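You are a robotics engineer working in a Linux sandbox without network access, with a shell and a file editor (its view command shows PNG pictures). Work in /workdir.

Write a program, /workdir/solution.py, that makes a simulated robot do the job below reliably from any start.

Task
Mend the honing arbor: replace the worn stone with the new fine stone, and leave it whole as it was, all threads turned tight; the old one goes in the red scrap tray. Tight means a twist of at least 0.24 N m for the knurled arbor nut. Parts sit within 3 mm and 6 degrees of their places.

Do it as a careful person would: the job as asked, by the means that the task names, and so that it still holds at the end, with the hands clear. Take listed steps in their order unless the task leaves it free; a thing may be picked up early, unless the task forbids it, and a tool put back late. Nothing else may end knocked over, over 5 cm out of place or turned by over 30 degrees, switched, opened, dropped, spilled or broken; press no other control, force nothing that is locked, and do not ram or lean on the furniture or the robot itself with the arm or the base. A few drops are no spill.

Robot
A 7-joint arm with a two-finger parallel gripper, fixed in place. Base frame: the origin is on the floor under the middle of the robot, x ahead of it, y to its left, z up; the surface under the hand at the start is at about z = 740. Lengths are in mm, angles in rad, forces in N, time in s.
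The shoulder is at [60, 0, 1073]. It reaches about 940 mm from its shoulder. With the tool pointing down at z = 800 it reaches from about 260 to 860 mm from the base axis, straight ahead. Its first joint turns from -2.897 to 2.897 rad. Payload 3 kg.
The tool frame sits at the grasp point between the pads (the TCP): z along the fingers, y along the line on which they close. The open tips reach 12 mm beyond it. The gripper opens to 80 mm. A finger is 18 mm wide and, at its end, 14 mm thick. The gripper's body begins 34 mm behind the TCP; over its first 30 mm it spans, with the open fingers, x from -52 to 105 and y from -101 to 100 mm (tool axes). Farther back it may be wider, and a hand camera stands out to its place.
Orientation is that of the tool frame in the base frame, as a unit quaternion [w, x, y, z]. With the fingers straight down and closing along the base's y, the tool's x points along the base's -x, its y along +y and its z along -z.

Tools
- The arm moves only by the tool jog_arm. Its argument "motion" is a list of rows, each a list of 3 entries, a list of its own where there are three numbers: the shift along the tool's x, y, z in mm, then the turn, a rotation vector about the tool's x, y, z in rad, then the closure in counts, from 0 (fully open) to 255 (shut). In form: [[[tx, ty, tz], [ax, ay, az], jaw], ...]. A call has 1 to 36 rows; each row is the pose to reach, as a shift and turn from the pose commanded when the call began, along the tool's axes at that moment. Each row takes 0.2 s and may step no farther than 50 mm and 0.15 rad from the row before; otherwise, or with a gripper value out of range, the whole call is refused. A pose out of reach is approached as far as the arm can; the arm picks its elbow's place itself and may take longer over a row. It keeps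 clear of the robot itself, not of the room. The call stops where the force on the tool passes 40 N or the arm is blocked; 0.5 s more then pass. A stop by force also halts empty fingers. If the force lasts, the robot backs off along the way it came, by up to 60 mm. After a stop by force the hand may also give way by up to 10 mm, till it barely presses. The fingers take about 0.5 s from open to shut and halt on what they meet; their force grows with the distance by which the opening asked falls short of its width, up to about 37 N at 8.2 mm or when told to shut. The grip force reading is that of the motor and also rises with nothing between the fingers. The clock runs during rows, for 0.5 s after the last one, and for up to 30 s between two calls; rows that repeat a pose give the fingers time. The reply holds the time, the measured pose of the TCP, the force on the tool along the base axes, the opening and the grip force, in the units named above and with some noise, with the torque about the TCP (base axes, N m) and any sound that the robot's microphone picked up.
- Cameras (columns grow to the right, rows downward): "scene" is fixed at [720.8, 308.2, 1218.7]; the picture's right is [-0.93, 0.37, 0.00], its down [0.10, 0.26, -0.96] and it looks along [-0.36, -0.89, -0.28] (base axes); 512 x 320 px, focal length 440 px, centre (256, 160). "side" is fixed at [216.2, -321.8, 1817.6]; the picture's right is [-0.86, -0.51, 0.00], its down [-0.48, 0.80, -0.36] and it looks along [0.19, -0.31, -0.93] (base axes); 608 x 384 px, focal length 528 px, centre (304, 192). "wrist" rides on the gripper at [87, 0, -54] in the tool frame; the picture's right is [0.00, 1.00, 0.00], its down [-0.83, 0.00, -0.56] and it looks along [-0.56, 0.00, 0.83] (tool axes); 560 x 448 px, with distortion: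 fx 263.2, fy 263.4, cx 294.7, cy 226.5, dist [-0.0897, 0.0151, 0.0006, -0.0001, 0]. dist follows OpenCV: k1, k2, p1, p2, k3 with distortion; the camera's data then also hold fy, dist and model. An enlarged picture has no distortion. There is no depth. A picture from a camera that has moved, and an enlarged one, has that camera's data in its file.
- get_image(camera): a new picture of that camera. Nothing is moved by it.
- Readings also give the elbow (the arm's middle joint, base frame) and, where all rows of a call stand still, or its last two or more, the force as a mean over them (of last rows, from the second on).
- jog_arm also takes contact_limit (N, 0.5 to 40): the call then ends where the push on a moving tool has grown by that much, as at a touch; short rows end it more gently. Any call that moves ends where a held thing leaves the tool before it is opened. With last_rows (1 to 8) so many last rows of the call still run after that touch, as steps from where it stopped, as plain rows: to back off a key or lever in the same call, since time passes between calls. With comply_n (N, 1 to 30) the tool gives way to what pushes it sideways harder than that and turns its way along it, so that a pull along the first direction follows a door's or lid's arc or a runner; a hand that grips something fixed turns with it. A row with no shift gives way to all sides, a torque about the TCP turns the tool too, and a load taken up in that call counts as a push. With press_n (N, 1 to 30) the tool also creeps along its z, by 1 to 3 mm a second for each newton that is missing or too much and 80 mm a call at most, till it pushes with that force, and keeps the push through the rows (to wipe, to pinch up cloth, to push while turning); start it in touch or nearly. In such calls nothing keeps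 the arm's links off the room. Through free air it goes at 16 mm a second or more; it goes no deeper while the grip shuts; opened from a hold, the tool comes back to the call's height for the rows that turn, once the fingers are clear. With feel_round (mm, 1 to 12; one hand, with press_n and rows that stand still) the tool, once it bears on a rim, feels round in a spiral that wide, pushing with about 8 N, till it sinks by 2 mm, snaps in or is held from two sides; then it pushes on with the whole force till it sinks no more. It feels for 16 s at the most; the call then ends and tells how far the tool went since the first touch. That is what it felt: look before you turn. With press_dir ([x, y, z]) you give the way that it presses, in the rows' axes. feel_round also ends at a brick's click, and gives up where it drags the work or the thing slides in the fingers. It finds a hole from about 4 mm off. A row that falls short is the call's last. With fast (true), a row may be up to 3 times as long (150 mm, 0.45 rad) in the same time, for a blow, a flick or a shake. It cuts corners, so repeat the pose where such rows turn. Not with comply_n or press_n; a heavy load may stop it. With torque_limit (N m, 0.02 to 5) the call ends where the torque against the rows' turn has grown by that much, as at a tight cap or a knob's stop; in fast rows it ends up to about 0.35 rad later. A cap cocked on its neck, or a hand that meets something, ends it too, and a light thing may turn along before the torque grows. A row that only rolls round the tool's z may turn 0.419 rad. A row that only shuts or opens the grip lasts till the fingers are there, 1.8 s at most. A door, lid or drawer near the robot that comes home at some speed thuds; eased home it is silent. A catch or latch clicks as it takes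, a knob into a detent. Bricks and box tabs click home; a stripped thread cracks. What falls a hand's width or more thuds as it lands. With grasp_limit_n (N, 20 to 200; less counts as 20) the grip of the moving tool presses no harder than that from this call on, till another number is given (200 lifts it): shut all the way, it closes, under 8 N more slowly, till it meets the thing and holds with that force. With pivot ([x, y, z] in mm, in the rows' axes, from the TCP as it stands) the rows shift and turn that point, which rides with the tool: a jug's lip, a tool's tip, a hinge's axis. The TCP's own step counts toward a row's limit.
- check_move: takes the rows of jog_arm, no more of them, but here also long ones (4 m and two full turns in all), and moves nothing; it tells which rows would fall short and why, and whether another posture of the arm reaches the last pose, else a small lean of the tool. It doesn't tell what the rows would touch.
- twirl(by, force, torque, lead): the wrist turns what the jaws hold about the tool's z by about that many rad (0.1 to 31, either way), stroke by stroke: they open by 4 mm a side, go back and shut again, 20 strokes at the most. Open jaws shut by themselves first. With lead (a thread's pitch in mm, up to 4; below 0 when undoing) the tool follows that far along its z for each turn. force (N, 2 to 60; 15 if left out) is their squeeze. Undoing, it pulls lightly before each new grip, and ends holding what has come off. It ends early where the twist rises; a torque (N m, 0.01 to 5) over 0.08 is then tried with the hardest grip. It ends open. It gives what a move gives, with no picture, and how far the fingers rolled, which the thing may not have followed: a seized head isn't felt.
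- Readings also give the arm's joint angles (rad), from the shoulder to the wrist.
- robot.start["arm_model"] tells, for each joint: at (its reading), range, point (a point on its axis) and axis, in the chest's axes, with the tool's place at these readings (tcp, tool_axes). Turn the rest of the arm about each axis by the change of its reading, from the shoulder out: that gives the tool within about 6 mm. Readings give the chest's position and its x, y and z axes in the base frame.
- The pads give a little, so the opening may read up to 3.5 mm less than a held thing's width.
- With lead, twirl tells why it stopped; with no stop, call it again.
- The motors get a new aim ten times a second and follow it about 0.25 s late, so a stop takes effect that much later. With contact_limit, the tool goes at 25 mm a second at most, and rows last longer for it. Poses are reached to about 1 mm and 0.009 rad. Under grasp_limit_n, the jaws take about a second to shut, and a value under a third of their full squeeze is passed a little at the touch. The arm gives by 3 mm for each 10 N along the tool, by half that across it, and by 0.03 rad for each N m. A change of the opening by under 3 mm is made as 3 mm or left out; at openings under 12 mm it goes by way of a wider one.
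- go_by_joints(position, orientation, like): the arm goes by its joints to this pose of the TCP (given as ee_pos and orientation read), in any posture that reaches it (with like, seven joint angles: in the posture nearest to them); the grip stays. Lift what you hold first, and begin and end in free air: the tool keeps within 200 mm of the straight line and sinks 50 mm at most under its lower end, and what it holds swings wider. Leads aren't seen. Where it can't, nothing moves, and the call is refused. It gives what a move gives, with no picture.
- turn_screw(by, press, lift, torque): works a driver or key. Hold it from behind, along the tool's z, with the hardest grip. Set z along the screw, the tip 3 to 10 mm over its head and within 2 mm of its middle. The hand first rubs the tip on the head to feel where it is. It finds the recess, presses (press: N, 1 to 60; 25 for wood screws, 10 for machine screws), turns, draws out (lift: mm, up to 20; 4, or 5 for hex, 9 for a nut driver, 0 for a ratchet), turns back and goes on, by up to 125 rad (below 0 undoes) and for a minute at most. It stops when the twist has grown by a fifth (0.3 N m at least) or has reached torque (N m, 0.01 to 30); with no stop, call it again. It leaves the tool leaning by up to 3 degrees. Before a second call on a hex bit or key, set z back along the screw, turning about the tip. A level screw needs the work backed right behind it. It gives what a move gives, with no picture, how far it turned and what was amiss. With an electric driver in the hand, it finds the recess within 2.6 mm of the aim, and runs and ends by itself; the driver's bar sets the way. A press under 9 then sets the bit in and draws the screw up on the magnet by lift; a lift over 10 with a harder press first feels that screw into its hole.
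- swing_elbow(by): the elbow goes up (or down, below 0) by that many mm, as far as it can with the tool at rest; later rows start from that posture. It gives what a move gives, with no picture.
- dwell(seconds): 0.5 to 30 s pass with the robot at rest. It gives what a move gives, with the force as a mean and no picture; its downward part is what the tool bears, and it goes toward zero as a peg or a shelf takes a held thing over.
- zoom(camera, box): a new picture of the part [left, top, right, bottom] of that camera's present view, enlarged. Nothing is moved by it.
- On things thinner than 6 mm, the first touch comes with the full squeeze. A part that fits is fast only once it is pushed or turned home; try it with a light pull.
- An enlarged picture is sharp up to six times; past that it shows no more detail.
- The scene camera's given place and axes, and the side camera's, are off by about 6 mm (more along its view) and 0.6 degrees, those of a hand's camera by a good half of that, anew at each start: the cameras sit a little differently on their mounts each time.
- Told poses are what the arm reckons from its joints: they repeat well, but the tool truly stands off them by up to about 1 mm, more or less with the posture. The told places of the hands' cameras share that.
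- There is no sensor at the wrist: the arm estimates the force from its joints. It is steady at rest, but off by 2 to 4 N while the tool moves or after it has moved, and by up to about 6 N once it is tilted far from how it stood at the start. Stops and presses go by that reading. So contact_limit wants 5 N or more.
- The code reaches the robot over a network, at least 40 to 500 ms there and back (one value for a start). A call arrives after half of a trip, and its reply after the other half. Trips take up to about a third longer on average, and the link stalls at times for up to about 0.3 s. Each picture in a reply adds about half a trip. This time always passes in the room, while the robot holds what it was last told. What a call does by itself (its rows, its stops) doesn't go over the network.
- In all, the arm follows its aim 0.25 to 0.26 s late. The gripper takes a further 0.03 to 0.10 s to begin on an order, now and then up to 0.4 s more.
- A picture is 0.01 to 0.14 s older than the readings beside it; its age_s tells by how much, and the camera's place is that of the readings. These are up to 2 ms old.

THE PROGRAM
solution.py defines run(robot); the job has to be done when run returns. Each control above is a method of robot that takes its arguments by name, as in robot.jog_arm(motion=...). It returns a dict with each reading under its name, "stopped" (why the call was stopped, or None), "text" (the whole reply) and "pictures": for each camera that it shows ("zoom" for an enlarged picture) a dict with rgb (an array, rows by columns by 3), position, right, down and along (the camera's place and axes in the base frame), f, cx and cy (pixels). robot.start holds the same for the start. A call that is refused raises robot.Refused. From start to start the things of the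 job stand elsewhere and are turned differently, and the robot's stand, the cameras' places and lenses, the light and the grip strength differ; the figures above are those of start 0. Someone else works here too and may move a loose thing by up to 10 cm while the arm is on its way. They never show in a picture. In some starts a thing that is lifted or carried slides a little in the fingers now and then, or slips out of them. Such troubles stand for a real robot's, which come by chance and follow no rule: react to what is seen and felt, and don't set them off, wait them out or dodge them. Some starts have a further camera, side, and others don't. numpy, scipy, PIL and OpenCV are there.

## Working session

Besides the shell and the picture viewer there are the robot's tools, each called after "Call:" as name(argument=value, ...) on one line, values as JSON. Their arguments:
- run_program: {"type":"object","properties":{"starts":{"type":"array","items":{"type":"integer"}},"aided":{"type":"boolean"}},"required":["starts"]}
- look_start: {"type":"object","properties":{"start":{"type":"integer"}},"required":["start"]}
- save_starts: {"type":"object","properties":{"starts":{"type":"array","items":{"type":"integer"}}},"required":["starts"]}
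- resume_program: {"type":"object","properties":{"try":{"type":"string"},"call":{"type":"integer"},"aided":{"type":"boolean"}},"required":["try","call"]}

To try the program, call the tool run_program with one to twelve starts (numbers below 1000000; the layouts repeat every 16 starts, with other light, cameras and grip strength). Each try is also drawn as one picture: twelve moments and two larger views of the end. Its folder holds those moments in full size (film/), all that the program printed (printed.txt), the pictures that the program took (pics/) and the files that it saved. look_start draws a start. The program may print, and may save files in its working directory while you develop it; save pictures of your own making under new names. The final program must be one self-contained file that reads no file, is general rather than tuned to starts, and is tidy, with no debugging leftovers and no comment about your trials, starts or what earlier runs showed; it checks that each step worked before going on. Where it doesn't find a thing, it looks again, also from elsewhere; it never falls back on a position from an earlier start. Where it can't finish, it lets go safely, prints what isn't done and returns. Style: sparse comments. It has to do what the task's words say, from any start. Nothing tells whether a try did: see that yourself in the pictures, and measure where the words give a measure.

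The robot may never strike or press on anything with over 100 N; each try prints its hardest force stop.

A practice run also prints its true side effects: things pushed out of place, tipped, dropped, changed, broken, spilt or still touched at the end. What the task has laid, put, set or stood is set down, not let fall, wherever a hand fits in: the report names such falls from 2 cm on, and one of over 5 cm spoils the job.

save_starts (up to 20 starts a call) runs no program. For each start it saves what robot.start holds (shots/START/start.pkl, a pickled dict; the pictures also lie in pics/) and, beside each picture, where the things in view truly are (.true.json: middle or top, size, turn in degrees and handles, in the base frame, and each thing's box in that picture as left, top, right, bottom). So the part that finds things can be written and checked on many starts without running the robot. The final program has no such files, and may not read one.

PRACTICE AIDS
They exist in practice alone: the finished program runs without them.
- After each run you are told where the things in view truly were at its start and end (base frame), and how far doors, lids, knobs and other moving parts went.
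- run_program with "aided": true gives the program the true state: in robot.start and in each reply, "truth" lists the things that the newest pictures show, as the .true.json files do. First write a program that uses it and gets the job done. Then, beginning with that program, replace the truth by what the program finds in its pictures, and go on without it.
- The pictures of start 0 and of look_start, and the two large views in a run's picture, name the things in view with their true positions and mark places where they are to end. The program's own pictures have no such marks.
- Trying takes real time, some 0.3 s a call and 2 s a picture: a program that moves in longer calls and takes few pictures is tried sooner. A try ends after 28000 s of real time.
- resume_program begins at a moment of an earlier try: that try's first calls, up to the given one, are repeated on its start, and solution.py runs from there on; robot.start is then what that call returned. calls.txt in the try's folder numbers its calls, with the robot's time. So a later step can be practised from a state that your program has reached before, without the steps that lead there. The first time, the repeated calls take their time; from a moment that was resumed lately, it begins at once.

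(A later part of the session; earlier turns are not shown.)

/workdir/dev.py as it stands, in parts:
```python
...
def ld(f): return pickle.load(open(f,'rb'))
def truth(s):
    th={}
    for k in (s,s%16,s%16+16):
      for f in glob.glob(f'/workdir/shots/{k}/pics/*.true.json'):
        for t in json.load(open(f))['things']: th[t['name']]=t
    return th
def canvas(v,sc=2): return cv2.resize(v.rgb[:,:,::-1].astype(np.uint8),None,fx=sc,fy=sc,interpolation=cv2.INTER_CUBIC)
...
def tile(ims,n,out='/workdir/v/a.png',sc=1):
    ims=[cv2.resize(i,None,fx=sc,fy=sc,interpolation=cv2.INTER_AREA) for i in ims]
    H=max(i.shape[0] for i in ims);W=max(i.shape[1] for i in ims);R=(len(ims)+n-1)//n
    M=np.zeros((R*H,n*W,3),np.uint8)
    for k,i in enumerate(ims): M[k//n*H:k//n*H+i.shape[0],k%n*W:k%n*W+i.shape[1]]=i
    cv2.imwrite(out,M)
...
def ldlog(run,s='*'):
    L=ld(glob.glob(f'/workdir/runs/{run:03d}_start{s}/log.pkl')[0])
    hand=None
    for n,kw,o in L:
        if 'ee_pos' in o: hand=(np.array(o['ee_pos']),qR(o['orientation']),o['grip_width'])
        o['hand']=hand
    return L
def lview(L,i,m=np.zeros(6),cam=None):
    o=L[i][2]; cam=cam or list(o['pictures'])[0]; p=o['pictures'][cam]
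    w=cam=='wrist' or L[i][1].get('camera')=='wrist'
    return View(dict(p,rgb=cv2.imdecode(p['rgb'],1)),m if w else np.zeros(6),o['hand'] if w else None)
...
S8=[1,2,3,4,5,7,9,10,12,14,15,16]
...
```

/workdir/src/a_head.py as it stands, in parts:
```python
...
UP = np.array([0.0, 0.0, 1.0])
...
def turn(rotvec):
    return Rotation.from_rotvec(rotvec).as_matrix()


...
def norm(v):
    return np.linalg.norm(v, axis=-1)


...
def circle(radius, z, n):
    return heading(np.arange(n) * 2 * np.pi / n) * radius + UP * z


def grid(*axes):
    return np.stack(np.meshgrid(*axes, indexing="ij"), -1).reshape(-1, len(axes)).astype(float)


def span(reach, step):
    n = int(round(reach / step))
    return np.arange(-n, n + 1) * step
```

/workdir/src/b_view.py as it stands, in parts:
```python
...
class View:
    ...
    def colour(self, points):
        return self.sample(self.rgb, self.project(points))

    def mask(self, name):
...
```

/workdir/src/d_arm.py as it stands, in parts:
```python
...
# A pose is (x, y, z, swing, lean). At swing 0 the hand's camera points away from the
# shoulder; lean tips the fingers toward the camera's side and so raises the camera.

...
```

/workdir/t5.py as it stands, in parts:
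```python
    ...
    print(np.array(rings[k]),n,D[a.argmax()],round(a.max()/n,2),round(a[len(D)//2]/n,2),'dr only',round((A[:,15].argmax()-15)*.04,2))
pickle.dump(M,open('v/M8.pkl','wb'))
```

View /workdir/start0/pics/000_scene.png

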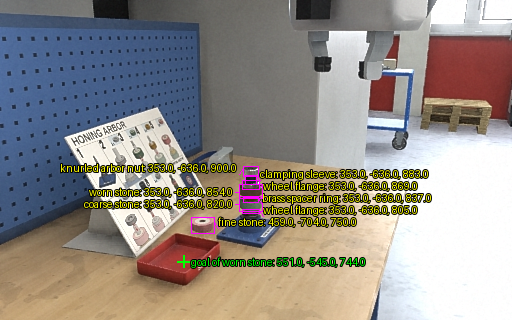

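```bash
cd /workdir && python3 -c "
from dev import *
th=truth(0)
for k,v in th.items(): print(k,v)
L=ldlog(8,1)
for i,(n,kw,o) in enumerate(L): print(i,n,list(o['pictures']), o.get('time'), [t['name'] for t in o.get('truth',[])][:12] if o.get('truth') else None)
print(L[1][2]['text'])
print(L[1][2].keys())
"
```

```text
wheel flange {'name': 'wheel flange', 'centre': [353.0, -636.0, 869.0], 'size': [42.0, 42.0, 10.0], 'yaw': -135.0, 'tilt': 0, 'foot_top_z': [864.0, 874.0], 'box': [252, 187, 267, 194]}
coarse stone {'name': 'coarse stone', 'centre': [353.0, -636.0, 820.0], 'size': [56.0, 56.0, 20.0], 'yaw': -135.0, 'tilt': 0, 'foot_top_z': [810.0, 830.0], 'box': [250, 201, 269, 213]}
brass spacer ring {'name': 'brass spacer ring', 'centre': [353.0, -636.0, 837.0], 'size': [38.0, 38.0, 14.0], 'yaw': -135.0, 'tilt': 0, 'foot_top_z': [830.0, 844.0], 'box': [253, 201, 266, 205]}
fine stone {'name': 'fine stone', 'centre': [459.0, -704.0, 750.0], 'size': [56.0, 56.0, 20.0], 'yaw': 122.0, 'tilt': 0, 'foot_top_z': [740.0, 760.0], 'box': [220, 214, 238, 226]}
clamping sleeve {'name': 'clamping sleeve', 'centre': [353.0, -636.0, 883.0], 'size': [28.0, 28.0, 18.0], 'yaw': -135.0, 'tilt': 0, 'foot_top_z': [874.0, 892.0], 'box': [255, 183, 264, 190]}
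knurled arbor nut {'name': 'knurled arbor nut', 'centre': [353.0, -636.0, 900.0], 'size': [36.0, 36.0, 17.0], 'yaw': -135.0, 'tilt': 0, 'foot_top_z': [892.0, 909.0], 'box': [253, 175, 266, 183]}
worn stone {'name': 'worn stone', 'centre': [353.0, -636.0, 854.0], 'size': [56.0, 56.0, 20.0], 'yaw': -135.0, 'tilt': 0, 'foot_top_z': [844.0, 864.0], 'box': [250, 190, 269, 201]}
red scrap tray inside {'name': 'red scrap tray inside', 'top': [551.0, -545.0, 744.0], 'size': [136.0, 106.0], 'yaw': -135.0}
0 start ['scene', 'wrist', 'side'] 0.0 ['wheel flange', 'coarse stone', 'brass spacer ring', 'fine stone', 'wheel flange', 'clamping sleeve', 'knurled arbor nut', 'worn stone', 'red scrap tray inside']
1 jog_arm [] 3.1 ['wheel flange', 'coarse stone', 'brass spacer ring', 'fine stone', 'wheel flange', 'clamping sleeve', 'knurled arbor nut', 'worn stone', 'red scrap tray inside']
2 get_image ['wrist'] None ['wheel flange', 'coarse stone', 'brass spacer ring', 'fine stone', 'wheel flange', 'clamping sleeve', 'knurled arbor nut', 'worn stone', 'red scrap tray inside']
3 zoom ['zoom'] None ['wheel flange', 'coarse stone', 'brass spacer ring', 'fine stone', 'wheel flange', 'clamping sleeve', 'knurled arbor nut', 'worn stone', 'red scrap tray inside']
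4 jog_arm [] 7.8 ['wheel flange', 'coarse stone', 'brass spacer ring', 'fine stone', 'wheel flange', 'clamping sleeve', 'knurled arbor nut', 'worn stone', 'red scrap tray inside', 'scrap tray', 'leaflet']
5 get_image ['wrist'] None ['wheel flange', 'coarse stone', 'brass spacer ring', 'fine stone', 'wheel flange', 'clamping sleeve', 'knurled arbor nut', 'worn stone', 'red scrap tray inside', 'scrap tray', 'leaflet']
6 jog_arm [] 11.7 ['wheel flange', 'coarse stone', 'brass spacer ring', 'fine stone', 'wheel flange', 'clamping sleeve', 'knurled arbor nut', 'worn stone', 'red scrap tray inside', 'scrap tray', 'leaflet']
7 get_image ['wrist'] None ['wheel flange', 'coarse stone', 'brass spacer ring', 'fine stone', 'wheel flange', 'clamping sleeve', 'knurled arbor nut', 'worn stone', 'red scrap tray inside', 'scrap tray', 'leaflet']
8 zoom ['zoom'] None ['wheel flange', 'coarse stone', 'brass spacer ring', 'fine stone', 'wheel flange', 'clamping sleeve', 'knurled arbor nut', 'worn stone', 'red scrap tray inside', 'scrap tray', 'leaflet']
9 jog_arm [] 13.9 ['wheel flange', 'coarse stone', 'brass spacer ring', 'fine stone', 'wheel flange', 'clamping sleeve', 'knurled arbor nut', 'worn stone', 'red scrap tray inside', 'scrap tray', 'leaflet']
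10 zoom ['zoom'] None ['wheel flange', 'coarse stone', 'brass spacer ring', 'fine stone', 'wheel flange', 'clamping sleeve', 'knurled arbor nut', 'worn stone', 'red scrap tray inside', 'scrap tray', 'leaflet']
11 jog_arm [] 17.6 ['wheel flange', 'coarse stone', 'brass spacer ring', 'fine stone', 'wheel flange', 'clamping sleeve', 'knurled arbor nut', 'worn stone', 'red scrap tray inside', 'scrap tray', 'leaflet']
12 zoom ['zoom'] None ['wheel flange', 'coarse stone', 'brass spacer ring', 'fine stone', 'wheel flange', 'clamping sleeve', 'knurled arbor nut', 'worn stone', 'red scrap tray inside', 'scrap tray', 'leaflet']
13 jog_arm [] 24.1 ['wheel flange', 'coarse stone', 'brass spacer ring', 'fine stone', 'wheel flange', 'clamping sleeve', 'knurled arbor nut', 'worn stone', 'red scrap tray inside', 'scrap tray', 'leaflet']
14 zoom ['zoom'] None ['wheel flange', 'coarse stone', 'brass spacer ring', 'fine stone', 'wheel flange', 'clamping sleeve', 'knurled arbor nut', 'worn stone', 'red scrap tray inside', 'scrap tray', 'leaflet']
15 jog_arm [] 27.9 ['wheel flange', 'coarse stone', 'brass spacer ring', 'fine stone', 'wheel flange', 'clamping sleeve', 'knurled arbor nut', 'worn stone', 'red scrap tray inside', 'scrap tray', 'leaflet']
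16 zoom ['zoom'] None ['wheel flange', 'coarse stone', 'brass spacer ring', 'fine stone', 'wheel flange', 'clamping sleeve', 'knurled arbor nut', 'worn stone', 'red scrap tray inside', 'scrap tray', 'leaflet']
17 jog_arm [] 29.6 ['wheel flange', 'coarse stone', 'brass spacer ring', 'fine stone', 'wheel flange', 'clamping sleeve', 'knurled arbor nut', 'worn stone', 'red scrap tray inside', 'scrap tray', 'leaflet']
18 jog_arm [] 30.4 ['wheel flange', 'coarse stone', 'brass spacer ring', 'fine stone', 'wheel flange', 'clamping sleeve', 'knurled arbor nut', 'worn stone', 'red scrap tray inside', 'scrap tray', 'leaflet']
19 jog_arm [] 32.7 ['wheel flange', 'coarse stone', 'brass spacer ring', 'fine stone', 'wheel flange', 'clamping sleeve', 'knurled arbor nut', 'worn stone', 'red scrap tray inside', 'scrap tray', 'leaflet']
20 jog_arm [] 33.6 ['wheel flange', 'coarse stone', 'brass spacer ring', 'fine stone', 'wheel flange', 'clamping sleeve', 'knurled arbor nut', 'worn stone', 'red scrap tray inside', 'scrap tray', 'leaflet']
time: 3.1
ee_pos: [491.7, 316.5, 1080.3]
orientation: [0.0, -0.312, 0.95, 0.0]
contact_force: [-0.5, -0.8, 2.9]
wrist_torque: [-0.07, -0.03, -0.01]
grip_width: 80.1
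grip_force: 0.0
joint angles: [0.967, -0.045, -0.33, 2.094, -0.017, 1.089, 0.01]
elbow: [118.1, 37.1, 1392.2]
joints allow a turn about the tool's z of: [1.92, -3.665]
chest position: [-0.0, 0.0, 1073.1]
chest axes: [[1.0, -0.0001, 0.0], [0.0001, 1.0, 0.0], [0.0, 0.0, 1.0]]
dict_keys(['stopped', 'text', 'time', 'ee_pos', 'orientation', 'contact_force', 'wrist_torque', 'grip_width', 'grip_force', 'joint angles', 'elbow', "joints allow a turn about the tool's z of", 'chest position', 'chest axes', 'truth', 'pictures', 'hand'])
```

```bash
cd /workdir && python3 -c "
from dev import *
ims=[]
for s in [1,2,7,10,14,15]:
    L=ldlog(8,s)
    ims+= [canvas(lview(L,2),1),canvas(lview(L,7),1)]
tile(ims,4,sc=0.85)
"
```

```text
(no output)
```

View /workdir/v/a.png

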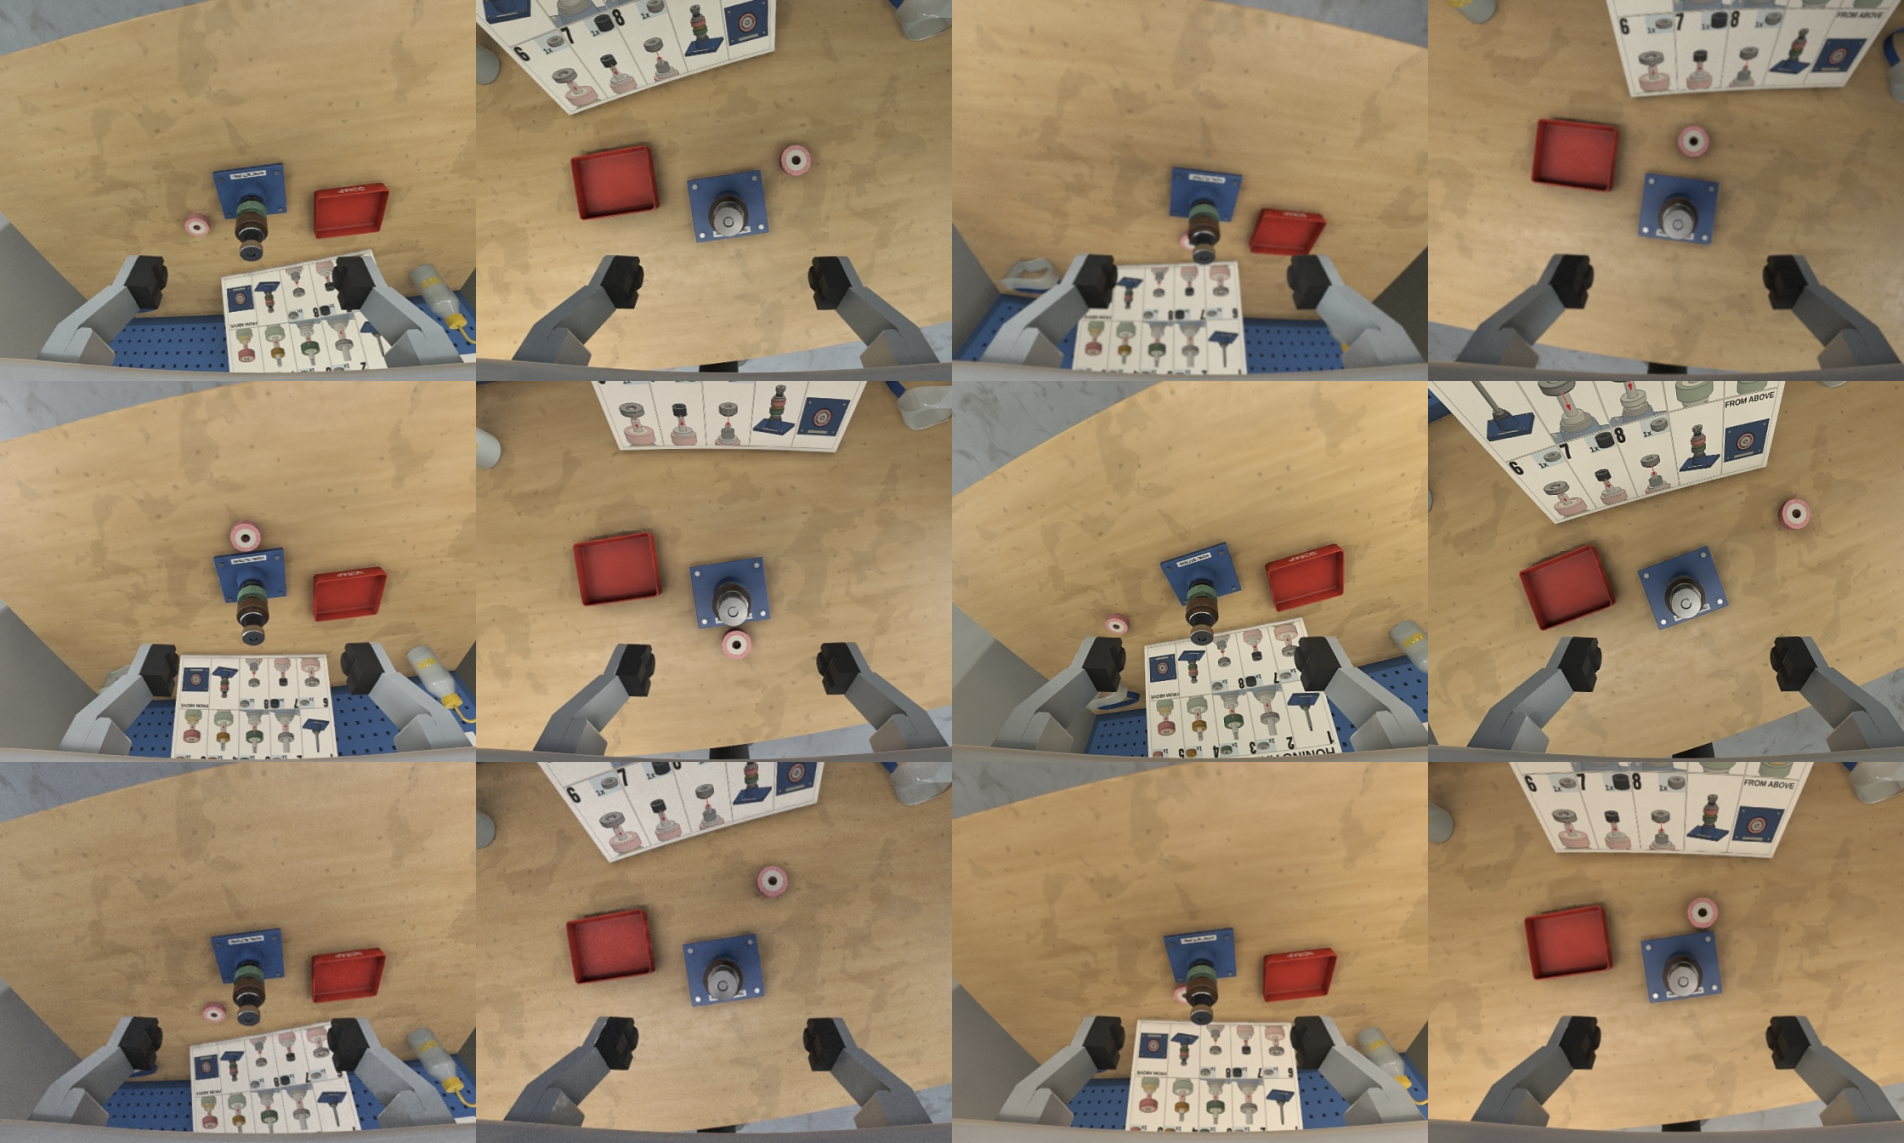

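```bash
cd /workdir && cat > t7.py <<'E'
from dev import *
M=ld('v/M8.pkl')
for s in range(16):
    th=truth(s); a=np.array(th['worn stone']['centre']); y=np.radians(th['red scrap tray inside']['yaw']); R=turn(UP*y)
    print(s,'yaw',th['red scrap tray inside']['yaw'],th['worn stone']['yaw'],'stone',(np.array(th['fine stone']['centre'])-a)@R,'tray',(np.array(th['red scrap tray inside']['top'])-a)@R,'shoulder',(np.array([60,0,1073])-a)@R)
for s in S8:
    L=ldlog(8,s); m,foot=M[s]; v=lview(L,7,m); th={t['name']:t for t in L[7][2]['truth']}
    w=np.median(v.rgb[v.mask('wood')],0)
    c=lambda P,vv=v: np.median(vv.colour(P),0)/w
    st=np.array(th['fine stone']['centre'])
    lf=th['leaflet']; y=np.radians(lf['yaw']); R=turn(UP*y)
    P=np.array(lf['centre'])*[1,1,0]+grid(span(180,5),[-85],[765])@R.T
    v2=lview(L,2,m); f=(v2.eye-foot)*[1,1,0]; f/=norm(f)
    print(s,w,'pink',c(st+circle(24,10,40)),'label',c(st+circle(14,10,40)),'card',c(P),'red',c(np.array(th['red scrap tray inside']['top'])+circle(30,0,40)),'blue',c(foot+circle(58,13,40)),'worn',c(foot+28*f+grid([0],[0],[110,112,114,116]),v2))
print(th['leaflet'],th['scrap tray'],list(th))
E
python3 t7.py
```

```text
0 yaw -135.0 -135.0 stone [ -26.87  123.04 -104.  ] tray [-204.35   75.66 -110.  ] shoulder [-242.54 -656.9   219.  ]
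1 yaw -45.0 -45.0 stone [ 136.47   68.59 -104.  ] tray [-205.06   74.95 -110.  ] shoulder [-107.48 -707.11  219.  ]
2 yaw -45.0 -45.0 stone [  12.02  127.99 -104.  ] tray [-205.06   74.95 -110.  ] shoulder [  92.63 -707.81  219.  ]
3 yaw -45.0 -45.0 stone [-101.82  -84.85 -104.  ] tray [-205.06   74.95 -110.  ] shoulder [-107.48 -707.11  219.  ]
4 yaw -45.0 -45.0 stone [ 142.84  -29.7  -104.  ] tray [-205.06   74.95 -110.  ] shoulder [ -57.28 -757.31  219.  ]
5 yaw 0.0 0.0 stone [ 136.  -57. -104.] tray [-205.   75. -110.] shoulder [-140. -700.  219.]
6 yaw -45.0 -45.0 stone [ 103.24 -103.24 -104.  ] tray [-205.06   74.95 -110.  ] shoulder [  92.63 -707.81  219.  ]
7 yaw -90.0 -90.0 stone [  -2.  -98. -104.] tray [-205.   75. -110.] shoulder [-100. -690.  219.]
8 yaw 0.0 0.0 stone [  64. -156. -104.] tray [-205.   75. -110.] shoulder [-140. -700.  219.]
9 yaw -45.0 -45.0 stone [  27.58   99.7  -104.  ] tray [-205.06   74.95 -110.  ] shoulder [-107.48 -707.11  219.  ]
10 yaw -135.0 -135.0 stone [ 246.78   60.1  -104.  ] tray [-205.06   74.95 -110.  ] shoulder [-241.83 -657.61  219.  ]
11 yaw -135.0 -135.0 stone [ 113.14  -50.91 -104.  ] tray [-205.06   74.95 -110.  ] shoulder [-241.83 -657.61  219.  ]
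12 yaw -90.0 -90.0 stone [ 136.  105. -104.] tray [-205.   75. -110.] shoulder [-100. -640.  219.]
13 yaw -90.0 -90.0 stone [  42.   99. -104.] tray [-205.   75. -110.] shoulder [-100. -640.  219.]
14 yaw -45.0 -45.0 stone [ 113.14  151.32 -104.  ] tray [-205.06   74.95 -110.  ] shoulder [-107.48 -707.11  219.  ]
15 yaw -90.0 -90.0 stone [  52.   95. -104.] tray [-205.   75. -110.] shoulder [-100. -690.  219.]
1 [163. 140.  99.] pink [1.04 0.86 1.2 ] label [1.05 1.2  1.54] card [1.21 1.39 1.79] red [0.96 0.46 0.55] blue [0.44 0.61 1.14] worn [0.42 0.37 0.38]
2 [153. 130.  93.] pink [0.99 0.82 1.12] label [1.01 1.15 1.46] card [1.12 1.28 1.62] red [0.97 0.47 0.57] blue [0.41 0.58 1.08] worn [0.46 0.39 0.41]
3 [183. 154. 114.] pink [1.16 1.01 1.32] label [1.2  1.39 1.71] card [1.19 1.37 1.71] red [0.87 0.4  0.47] blue [0.4  0.57 1.08] worn [0.43 0.37 0.36]
4 [164. 137. 102.] pink [1.16 0.99 1.32] label [1.16 1.33 1.65] card [1.28 1.45 1.82] red [0.9  0.43 0.51] blue [0.41 0.58 1.07] worn [0.43 0.37 0.37]
5 [155. 128.  94.] pink [1.17 0.99 1.33] label [1.17 1.36 1.69] card [1.28 1.47 1.85] red [0.91 0.44 0.53] blue [0.41 0.59 1.06] worn [0.38 0.33 0.32]
7 [169. 143. 103.] pink [1.17 1.03 1.36] label [1.23 1.41 1.78] card [1.2  1.36 1.75] red [0.91 0.44 0.53] blue [0.45 0.62 1.12] worn [0.42 0.37 0.4 ]Traceback (most recent call last):
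  File "/workdir/t7.py", line 11, in <module>
    lf=th['leaflet']; y=np.radians(lf['yaw']); R=turn(UP*y)
       ~~^^^^^^^^^^^
KeyError: 'leaflet'
```

```bash
cd /workdir && cat > t8.py <<'E'
from dev import *
for s in S8[:6]:
    L=ldlog(8,s); A=[];b=[]
    for i in [0,2,3,5,7,8,10,12,14,16]:
        v=lview(L,i,cam='wrist' if i==0 else None); A.append(np.hstack([v.told_axes,np.eye(3)])); b.append(v.told_eye-v.hand[0])
    x=np.linalg.lstsq(np.vstack(A),np.concatenate(b),rcond=None)[0]
    print(s,x,norm((np.vstack(A)@x-np.concatenate(b)).reshape(-1,3)))
print(L[3][2]['text']); print({k:v for k,v in L[3][2]['pictures']['zoom'].items() if k!='rgb'})
E
python3 t8.py; sed -n '/^def run/,$p' runs/006_start0/solution.py; cut -c1-170 runs/006_start0/printed.txt | tail -75
```

```text
1 [  0.09 -41.59 -92.84  -1.06  -0.24   0.15] [0.18 0.41 0.29 0.28 0.28 0.18 0.56 0.82 0.31 0.16]
2 [  0.22 -41.57 -92.86   1.     0.09   0.05] [0.31 0.51 0.58 0.17 0.22 0.19 1.   0.51 0.5  0.13]
3 [  0.18 -41.45 -93.1    0.45   0.61  -0.35] [0.4  0.48 0.31 0.18 0.44 0.37 0.99 0.4  0.26 0.85]
4 [  0.15 -41.69 -92.49   0.04  -0.9    0.48] [0.21 0.18 0.29 0.68 0.34 0.64 0.45 0.37 0.43 0.41]
5 [  0.03 -41.55 -93.11  -0.46  -0.69  -0.28] [0.13 0.14 0.1  0.69 0.36 0.29 0.17 0.16 0.3  0.26]
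7 [ -0.07 -41.93 -92.47   0.88   0.55   0.6 ] [0.55 0.25 0.4  0.12 0.27 0.28 0.89 0.34 0.28 0.19]
3.70 times; it has an f, cx and cy of its own
{'position': array([ 481.6,  -60.6, 1134. ]), 'right': array([0.14, 0.99, 0.  ]), 'down': array([ 0.82, -0.12,  0.56]), 'along': array([ 0.56, -0.08, -0.83]), 'f': 974.4, 'cx': 274.9, 'cy': 42.7, 'age_s': 0.029}
def run(robot):
    a=Arm(robot); a.jaw=80
    N='knurled arbor nut'
    def ty(o):
        return [(t['yaw'],t['centre'][2]) for t in o['truth'] if t['name']==N]
    def rep(tag,o):
        R=quat_R(o['orientation']); print(tag,o['time'],o['ee_pos'],'yaw %.2f'%np.degrees(np.arctan2(R[1,0],R[0,0])),o['joint angles'][6],'F',o['contact_force'],'T',o['wrist_torque'],o['grip_width'],o['grip_force'],ty(o),o['stopped'],o.get('sound'))
    def roll(by,n,jaw,hold=0,**kw):
        rows=[[[0,0,0],[0,0,by*i/n],jaw] for i in range(1,n+1)]; rows+=rows[-1:]*hold
        o=robot.jog_arm(motion=rows,**kw); rep('roll %.2f %d'%(by,jaw),o); return o
    roll(-3.5,14,80)
    roll(0,3,255,grasp_limit_n=200)
    for i in range(4): rep('dwell',robot.dwell(seconds=0.5))
    print(robot.dwell(seconds=2)['text'])
    roll(0.8,4,255)
    for i in range(18): roll(0.06,1,255)
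    for i in range(4): rep('dwell',robot.dwell(seconds=0.5))
    roll(0,3,80)
    for i in range(4): rep('dwell',robot.dwell(seconds=0.5))
    for k in range(2):
        roll(0,3,255); roll(0.3,6,255); rep('dwell',robot.dwell(seconds=1)); roll(0,3,80); rep('dwell',robot.dwell(seconds=1))
    roll(0,3,255)
    for i in range(10): roll(-0.015,1,255)
    roll(-1.5,8,255)
    roll(2,20,255,torque_limit=0.3)
    rep('dwell',robot.dwell(seconds=1)); roll(0,3,80); rep('dwell',robot.dwell(seconds=1))
roll -3.50 80 419.7 [354.6, -636.8, 907.0] yaw -162.17 -1.477 F [-0.2, 1.5, 1.0] T [-0.07, -0.01, 0.05] 54.1 0.1 [(99.0, 901.0)] None None
roll 0.00 255 421.1 [354.2, -636.5, 906.9] yaw -162.39 -1.473 F [0.5, 1.7, 0.9] T [-0.12, -0.1, 0.12] 35.2 36.8 [(98.0, 901.0)] None None
dwell 422.3 [354.2, -636.5, 906.9] yaw -162.39 -1.473 F [0.6, 1.9, 0.8] T [0.31, 0.04, 0.12] 35.2 37.4 [(98.0, 901.0)] None None
dwell 423.4 [354.2, -636.5, 906.9] yaw -162.39 -1.473 F [0.0, 3.9, 1.8] T [0.35, 0.04, 0.11] 35.2 37.3 [(98.0, 901.0)] None None
dwell 424.5 [354.2, -636.5, 906.9] yaw -162.39 -1.473 F [-0.2, 4.3, 2.0] T [0.29, 0.04, 0.13] 35.2 37.4 [(98.0, 901.0)] None None
dwell 425.7 [354.2, -636.5, 906.9] yaw -162.39 -1.473 F [0.2, 3.8, 1.5] T [0.38, 0.03, 0.13] 35.2 37.5 [(98.0, 901.0)] None None
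time: 428.3
ee_pos: [354.2, -636.5, 906.9]
orientation: [-0.001, -0.152, 0.988, -0.002]
contact_force: [-0.5, 5.5, 2.1]
mean force: [0.27, 3.01, 1.3]
wrist_torque: [-0.01, -0.04, 0.1]
grip_width: 35.2
grip_force: 37.1
joint angles: [-1.077, 0.642, -0.073, 1.569, 0.052, 0.929, -1.473]
elbow: [175.9, -228.0, 1277.0]
chest position: [0.0, 0.1, 1073.1]
chest axes: [[1.0, 0.0, 0.0], [0.0, 1.0, 0.0], [0.0, 0.0, 1.0]]
roll 0.80 255 429.7 [354.2, -636.9, 906.7] yaw 151.29 -0.73 F [0.5, -0.3, 1.5] T [-0.11, -0.03, 0.16] 35.2 37.2 [(52.0, 900.0)] None None
roll 0.06 255 430.7 [354.2, -636.9, 906.7] yaw 147.95 -0.675 F [-0.2, -2.4, 1.6] T [0.03, -0.26, 0.14] 35.2 37.4 [(48.0, 900.0)] None None
roll 0.06 255 431.5 [354.2, -636.9, 906.7] yaw 144.83 -0.625 F [-0.7, -0.8, 1.4] T [0.11, -0.22, 0.13] 35.2 37.1 [(45.0, 900.0)] None None
roll 0.06 255 432.3 [354.2, -636.9, 906.7] yaw 141.36 -0.567 F [-0.1, 0.0, 1.3] T [0.18, -0.1, 0.25] 35.2 37.2 [(42.0, 900.0)] None None
roll 0.06 255 433.2 [354.1, -636.9, 906.6] yaw 138.16 -0.517 F [-0.5, -0.3, 0.7] T [-0.2, -0.1, 0.39] 35.2 37.1 [(38.0, 900.0)] None None
roll 0.06 255 434.0 [354.1, -637.0, 906.6] yaw 134.72 -0.461 F [-0.8, 0.8, 1.2] T [0.17, -0.35, 0.49] 35.2 36.5 [(35.0, 900.0)] None None
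roll 0.06 255 434.8 [354.1, -637.0, 906.6] yaw 131.07 -0.405 F [-1.8, 1.2, -0.3] T [-0.23, -0.02, 0.59] 35.2 36.9 [(31.0, 900.0)] None None
roll 0.06 255 435.7 [354.1, -637.0, 906.6] yaw 127.69 -0.349 F [-1.4, 1.3, 1.9] T [0.11, -0.1, 0.33] 35.2 36.3 [(28.0, 900.0)] None None
roll 0.06 255 436.5 [354.1, -637.0, 906.6] yaw 124.31 -0.293 F [0.5, 0.0, 0.8] T [-0.01, 0.02, 0.4] 35.2 37.0 [(24.0, 900.0)] None None
roll 0.06 255 437.3 [354.1, -636.8, 906.7] yaw 121.08 -0.243 F [0.4, 0.5, 0.8] T [0.08, -0.12, 0.43] 35.2 36.7 [(21.0, 900.0)] None None
roll 0.06 255 438.2 [354.1, -636.8, 906.7] yaw 117.90 -0.19 F [-0.6, 0.6, 0.6] T [-0.06, -0.11, 0.65] 35.2 36.9 [(18.0, 900.0)] None None
roll 0.06 255 439.0 [354.1, -636.8, 906.7] yaw 114.75 -0.14 F [0.8, 1.7, 1.2] T [-0.17, -0.06, 0.6] 35.2 36.8 [(15.0, 900.0)] None None
roll 0.06 255 439.8 [354.1, -636.9, 906.7] yaw 111.03 -0.08 F [0.7, 1.8, 1.3] T [-0.15, -0.04, 0.48] 35.4 36.9 [(14.0, 900.0)] None None
roll 0.06 255 440.6 [354.1, -636.9, 906.7] yaw 107.25 -0.019 F [-1.4, 1.0, 0.9] T [-0.16, -0.1, 0.54] 35.6 36.4 [(14.0, 900.0)] None None
roll 0.06 255 441.5 [354.0, -636.6, 906.7] yaw 103.97 0.033 F [-2.4, 1.5, -0.3] T [0.02, -0.19, 0.47] 35.6 37.5 [(14.0, 900.0)] None None
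roll 0.06 255 442.3 [354.0, -636.6, 906.7] yaw 100.23 0.094 F [0.3, -0.5, 0.3] T [0.2, 0.04, 0.56] 35.4 36.9 [(14.0, 900.0)] None None
roll 0.06 255 443.1 [353.9, -636.6, 906.7] yaw 96.65 0.154 F [-1.1, 1.4, 0.2] T [-0.25, -0.01, 0.45] 35.4 36.8 [(13.0, 900.0)] None None
roll 0.06 255 444.0 [353.9, -636.6, 906.7] yaw 93.24 0.208 F [0.0, 0.8, 2.0] T [-0.28, 0.09, 0.5] 35.2 37.7 [(13.0, 900.0)] None None
roll 0.06 255 444.8 [353.9, -636.6, 906.7] yaw 90.57 0.251 F [-0.5, -0.1, 0.9] T [-0.13, -0.06, 0.59] 35.0 36.7 [(13.0, 900.0)] None None
dwell 445.9 [353.9, -636.6, 906.7] yaw 90.08 0.258 F [0.2, 0.6, 1.5] T [-0.13, 0.39, 0.33] 35.0 37.0 [(13.0, 900.0)] None None
dwell 447.1 [353.9, -636.6, 906.7] yaw 90.00 0.26 F [-0.9, 0.7, 1.0] T [-0.23, -0.11, 0.16] 35.0 37.2 [(13.0, 900.0)] None None
dwell 448.2 [353.9, -636.6, 906.7] yaw 90.00 0.26 F [-0.7, -0.3, 0.8] T [-0.17, -0.3, 0.37] 35.0 37.1 [(13.0, 900.0)] None None
dwell 449.4 [353.9, -636.6, 906.7] yaw 90.00 0.26 F [-0.7, -0.2, 0.7] T [-0.18, -0.29, 0.37] 35.0 37.1 [(13.0, 900.0)] None None
roll 0.00 80 450.8 [353.9, -636.5, 906.7] yaw 89.51 0.269 F [-0.4, 0.0, 0.5] T [-0.07, -0.02, 0.24] 55.0 0.0 [(13.0, 900.0)] None None
dwell 451.9 [353.9, -636.6, 906.7] yaw 89.51 0.269 F [-0.4, 0.0, 0.5] T [-0.07, -0.02, 0.23] 55.0 0.1 [(13.0, 900.0)] None None
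dwell 453.0 [353.9, -636.5, 906.7] yaw 89.51 0.269 F [-0.3, 0.0, 0.5] T [-0.06, -0.01, 0.24] 55.0 0.1 [(13.0, 900.0)] None None
dwell 454.2 [353.9, -636.6, 906.7] yaw 89.51 0.269 F [-0.3, 0.0, 0.6] T [-0.07, -0.02, 0.22] 55.0 0.0 [(13.0, 900.0)] None None
dwell 455.3 [353.9, -636.6, 906.7] yaw 89.51 0.269 F [-0.3, 0.0, 0.5] T [-0.07, -0.01, 0.23] 55.0 0.0 [(13.0, 900.0)] None None
roll 0.00 255 456.8 [353.9, -636.6, 906.7] yaw 89.51 0.267 F [-0.8, 0.4, 1.2] T [-0.1, 0.03, 0.06] 35.0 37.1 [(13.0, 900.0)] None None
roll 0.30 255 458.6 [353.9, -636.6, 906.7] yaw 72.43 0.543 F [0.8, 0.3, 0.7] T [0.01, 0.11, 0.11] 35.0 37.5 [(12.0, 900.0)] None None
dwell 460.2 [353.9, -636.5, 906.7] yaw 72.18 0.546 F [0.1, -0.1, 0.5] T [-0.02, -0.23, -0.04] 35.0 36.6 [(12.0, 900.0)] None None
roll 0.00 80 461.6 [353.9, -636.5, 906.7] yaw 72.18 0.546 F [0.6, 0.0, 0.4] T [0.06, 0.11, 0.08] 55.0 0.0 [(12.0, 900.0)] None None
dwell 463.3 [353.9, -636.5, 906.7] yaw 72.18 0.546 F [0.6, -0.1, 0.5] T [0.07, 0.11, 0.09] 55.0 0.0 [(12.0, 900.0)] None None
roll 0.00 255 464.7 [353.9, -636.5, 906.7] yaw 72.18 0.548 F [1.4, 0.4, 1.0] T [0.13, 0.4, 0.0] 35.0 37.2 [(12.0, 900.0)] None None
roll 0.30 255 466.5 [354.2, -636.0, 906.7] yaw 55.54 0.817 F [-1.1, 2.3, 1.3] T [-0.24, -0.08, 0.37] 35.6 36.9 [(12.0, 900.0)] None None
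dwell 468.2 [354.2, -636.0, 906.7] yaw 55.28 0.822 F [0.6, 2.1, 1.2] T [0.08, 0.25, 0.14] 35.4 36.8 [(12.0, 900.0)] None None
roll 0.00 80 469.6 [354.2, -635.9, 906.7] yaw 55.28 0.817 F [-0.4, 0.5, 0.3] T [-0.18, -0.06, 0.15] 54.6 0.1 [(12.0, 900.0)] None None
dwell 471.2 [354.2, -635.9, 906.7] yaw 55.28 0.817 F [-0.5, 0.6, 0.3] T [-0.18, -0.06, 0.15] 54.6 0.1 [(12.0, 900.0)] None None
roll 0.00 255 472.7 [354.2, -636.0, 906.7] yaw 55.18 0.819 F [-0.2, -1.1, 0.3] T [-0.2, -0.15, 0.31] 35.6 37.1 [(12.0, 900.0)] None None
roll -0.01 255 473.5 [354.2, -636.0, 906.7] yaw 55.44 0.817 F [-0.3, -1.3, 0.4] T [-0.19, -0.21, 0.13] 35.4 37.2 [(12.0, 900.0)] None None
roll -0.01 255 474.3 [354.2, -636.0, 906.7] yaw 56.21 0.805 F [0.0, -1.1, 0.1] T [-0.1, -0.08, -0.14] 35.6 37.0 [(12.0, 900.0)] None None
roll -0.01 255 475.2 [354.2, -636.1, 906.7] yaw 56.97 0.789 F [-0.6, 0.3, 0.7] T [-0.14, -0.21, -0.11] 35.6 37.2 [(13.0, 900.0)] None None
roll -0.01 255 476.0 [354.1, -636.1, 906.7] yaw 57.90 0.778 F [-0.3, -1.1, 0.7] T [-0.07, 0.0, -0.09] 35.6 37.0 [(13.0, 900.0)] None None
roll -0.01 255 476.8 [354.1, -636.1, 906.7] yaw 58.92 0.761 F [0.5, -0.5, 0.7] T [0.3, 0.34, -0.12] 35.6 37.0 [(13.0, 900.0)] None None
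roll -0.01 255 477.7 [354.1, -636.2, 906.7] yaw 59.75 0.749 F [-0.5, 0.4, 0.4] T [-0.02, -0.19, -0.13] 35.6 37.1 [(14.0, 900.0)] None None
roll -0.01 255 478.5 [354.0, -636.3, 906.6] yaw 60.83 0.73 F [0.2, 1.4, 1.2] T [0.2, 0.16, -0.22] 35.6 37.1 [(14.0, 900.0)] None None
roll -0.01 255 479.3 [354.0, -636.3, 906.6] yaw 61.59 0.716 F [0.4, -0.3, 0.1] T [0.21, 0.21, -0.16] 35.4 37.4 [(14.0, 900.0)] None None
roll -0.01 255 480.2 [354.0, -636.3, 906.6] yaw 62.26 0.705 F [-1.0, 1.3, 0.9] T [0.12, -0.06, -0.22] 35.4 37.1 [(14.0, 900.0)] None None
roll -0.01 255 481.0 [354.0, -636.3, 906.6] yaw 63.50 0.688 F [-0.7, -1.0, 0.1] T [0.05, -0.33, -0.12] 35.4 37.2 [(15.0, 900.0)] None None
roll -1.50 255 483.3 [353.8, -636.4, 906.7] yaw 149.84 -0.712 F [-1.2, 0.7, 1.5] T [0.22, -0.23, 0.11] 35.0 37.1 [(93.0, 901.0)] None None
roll 2.00 255 486.9 [353.9, -636.4, 906.4] yaw 81.40 0.398 F [0.8, 0.9, 0.3] T [-0.04, 0.28, -0.09] 35.0 37.1 [(24.0, 900.0)] stopped in row 13: the torque grew by the am
dwell 488.6 [353.9, -636.4, 906.4] yaw 81.72 0.393 F [1.2, 0.7, 0.7] T [0.09, 0.37, 0.16] 35.0 37.0 [(25.0, 900.0)] None None
roll 0.00 80 490.0 [353.9, -636.4, 906.4] yaw 81.81 0.393 F [0.3, 0.6, 0.2] T [-0.01, 0.06, 0.04] 55.0 0.0 [(25.0, 900.0)] None None
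dwell 491.6 [353.9, -636.4, 906.4] yaw 81.81 0.393 F [0.3, 0.6, 0.2] T [0.0, 0.06, 0.05] 55.0 0.0 [(25.0, 900.0)] None None
```

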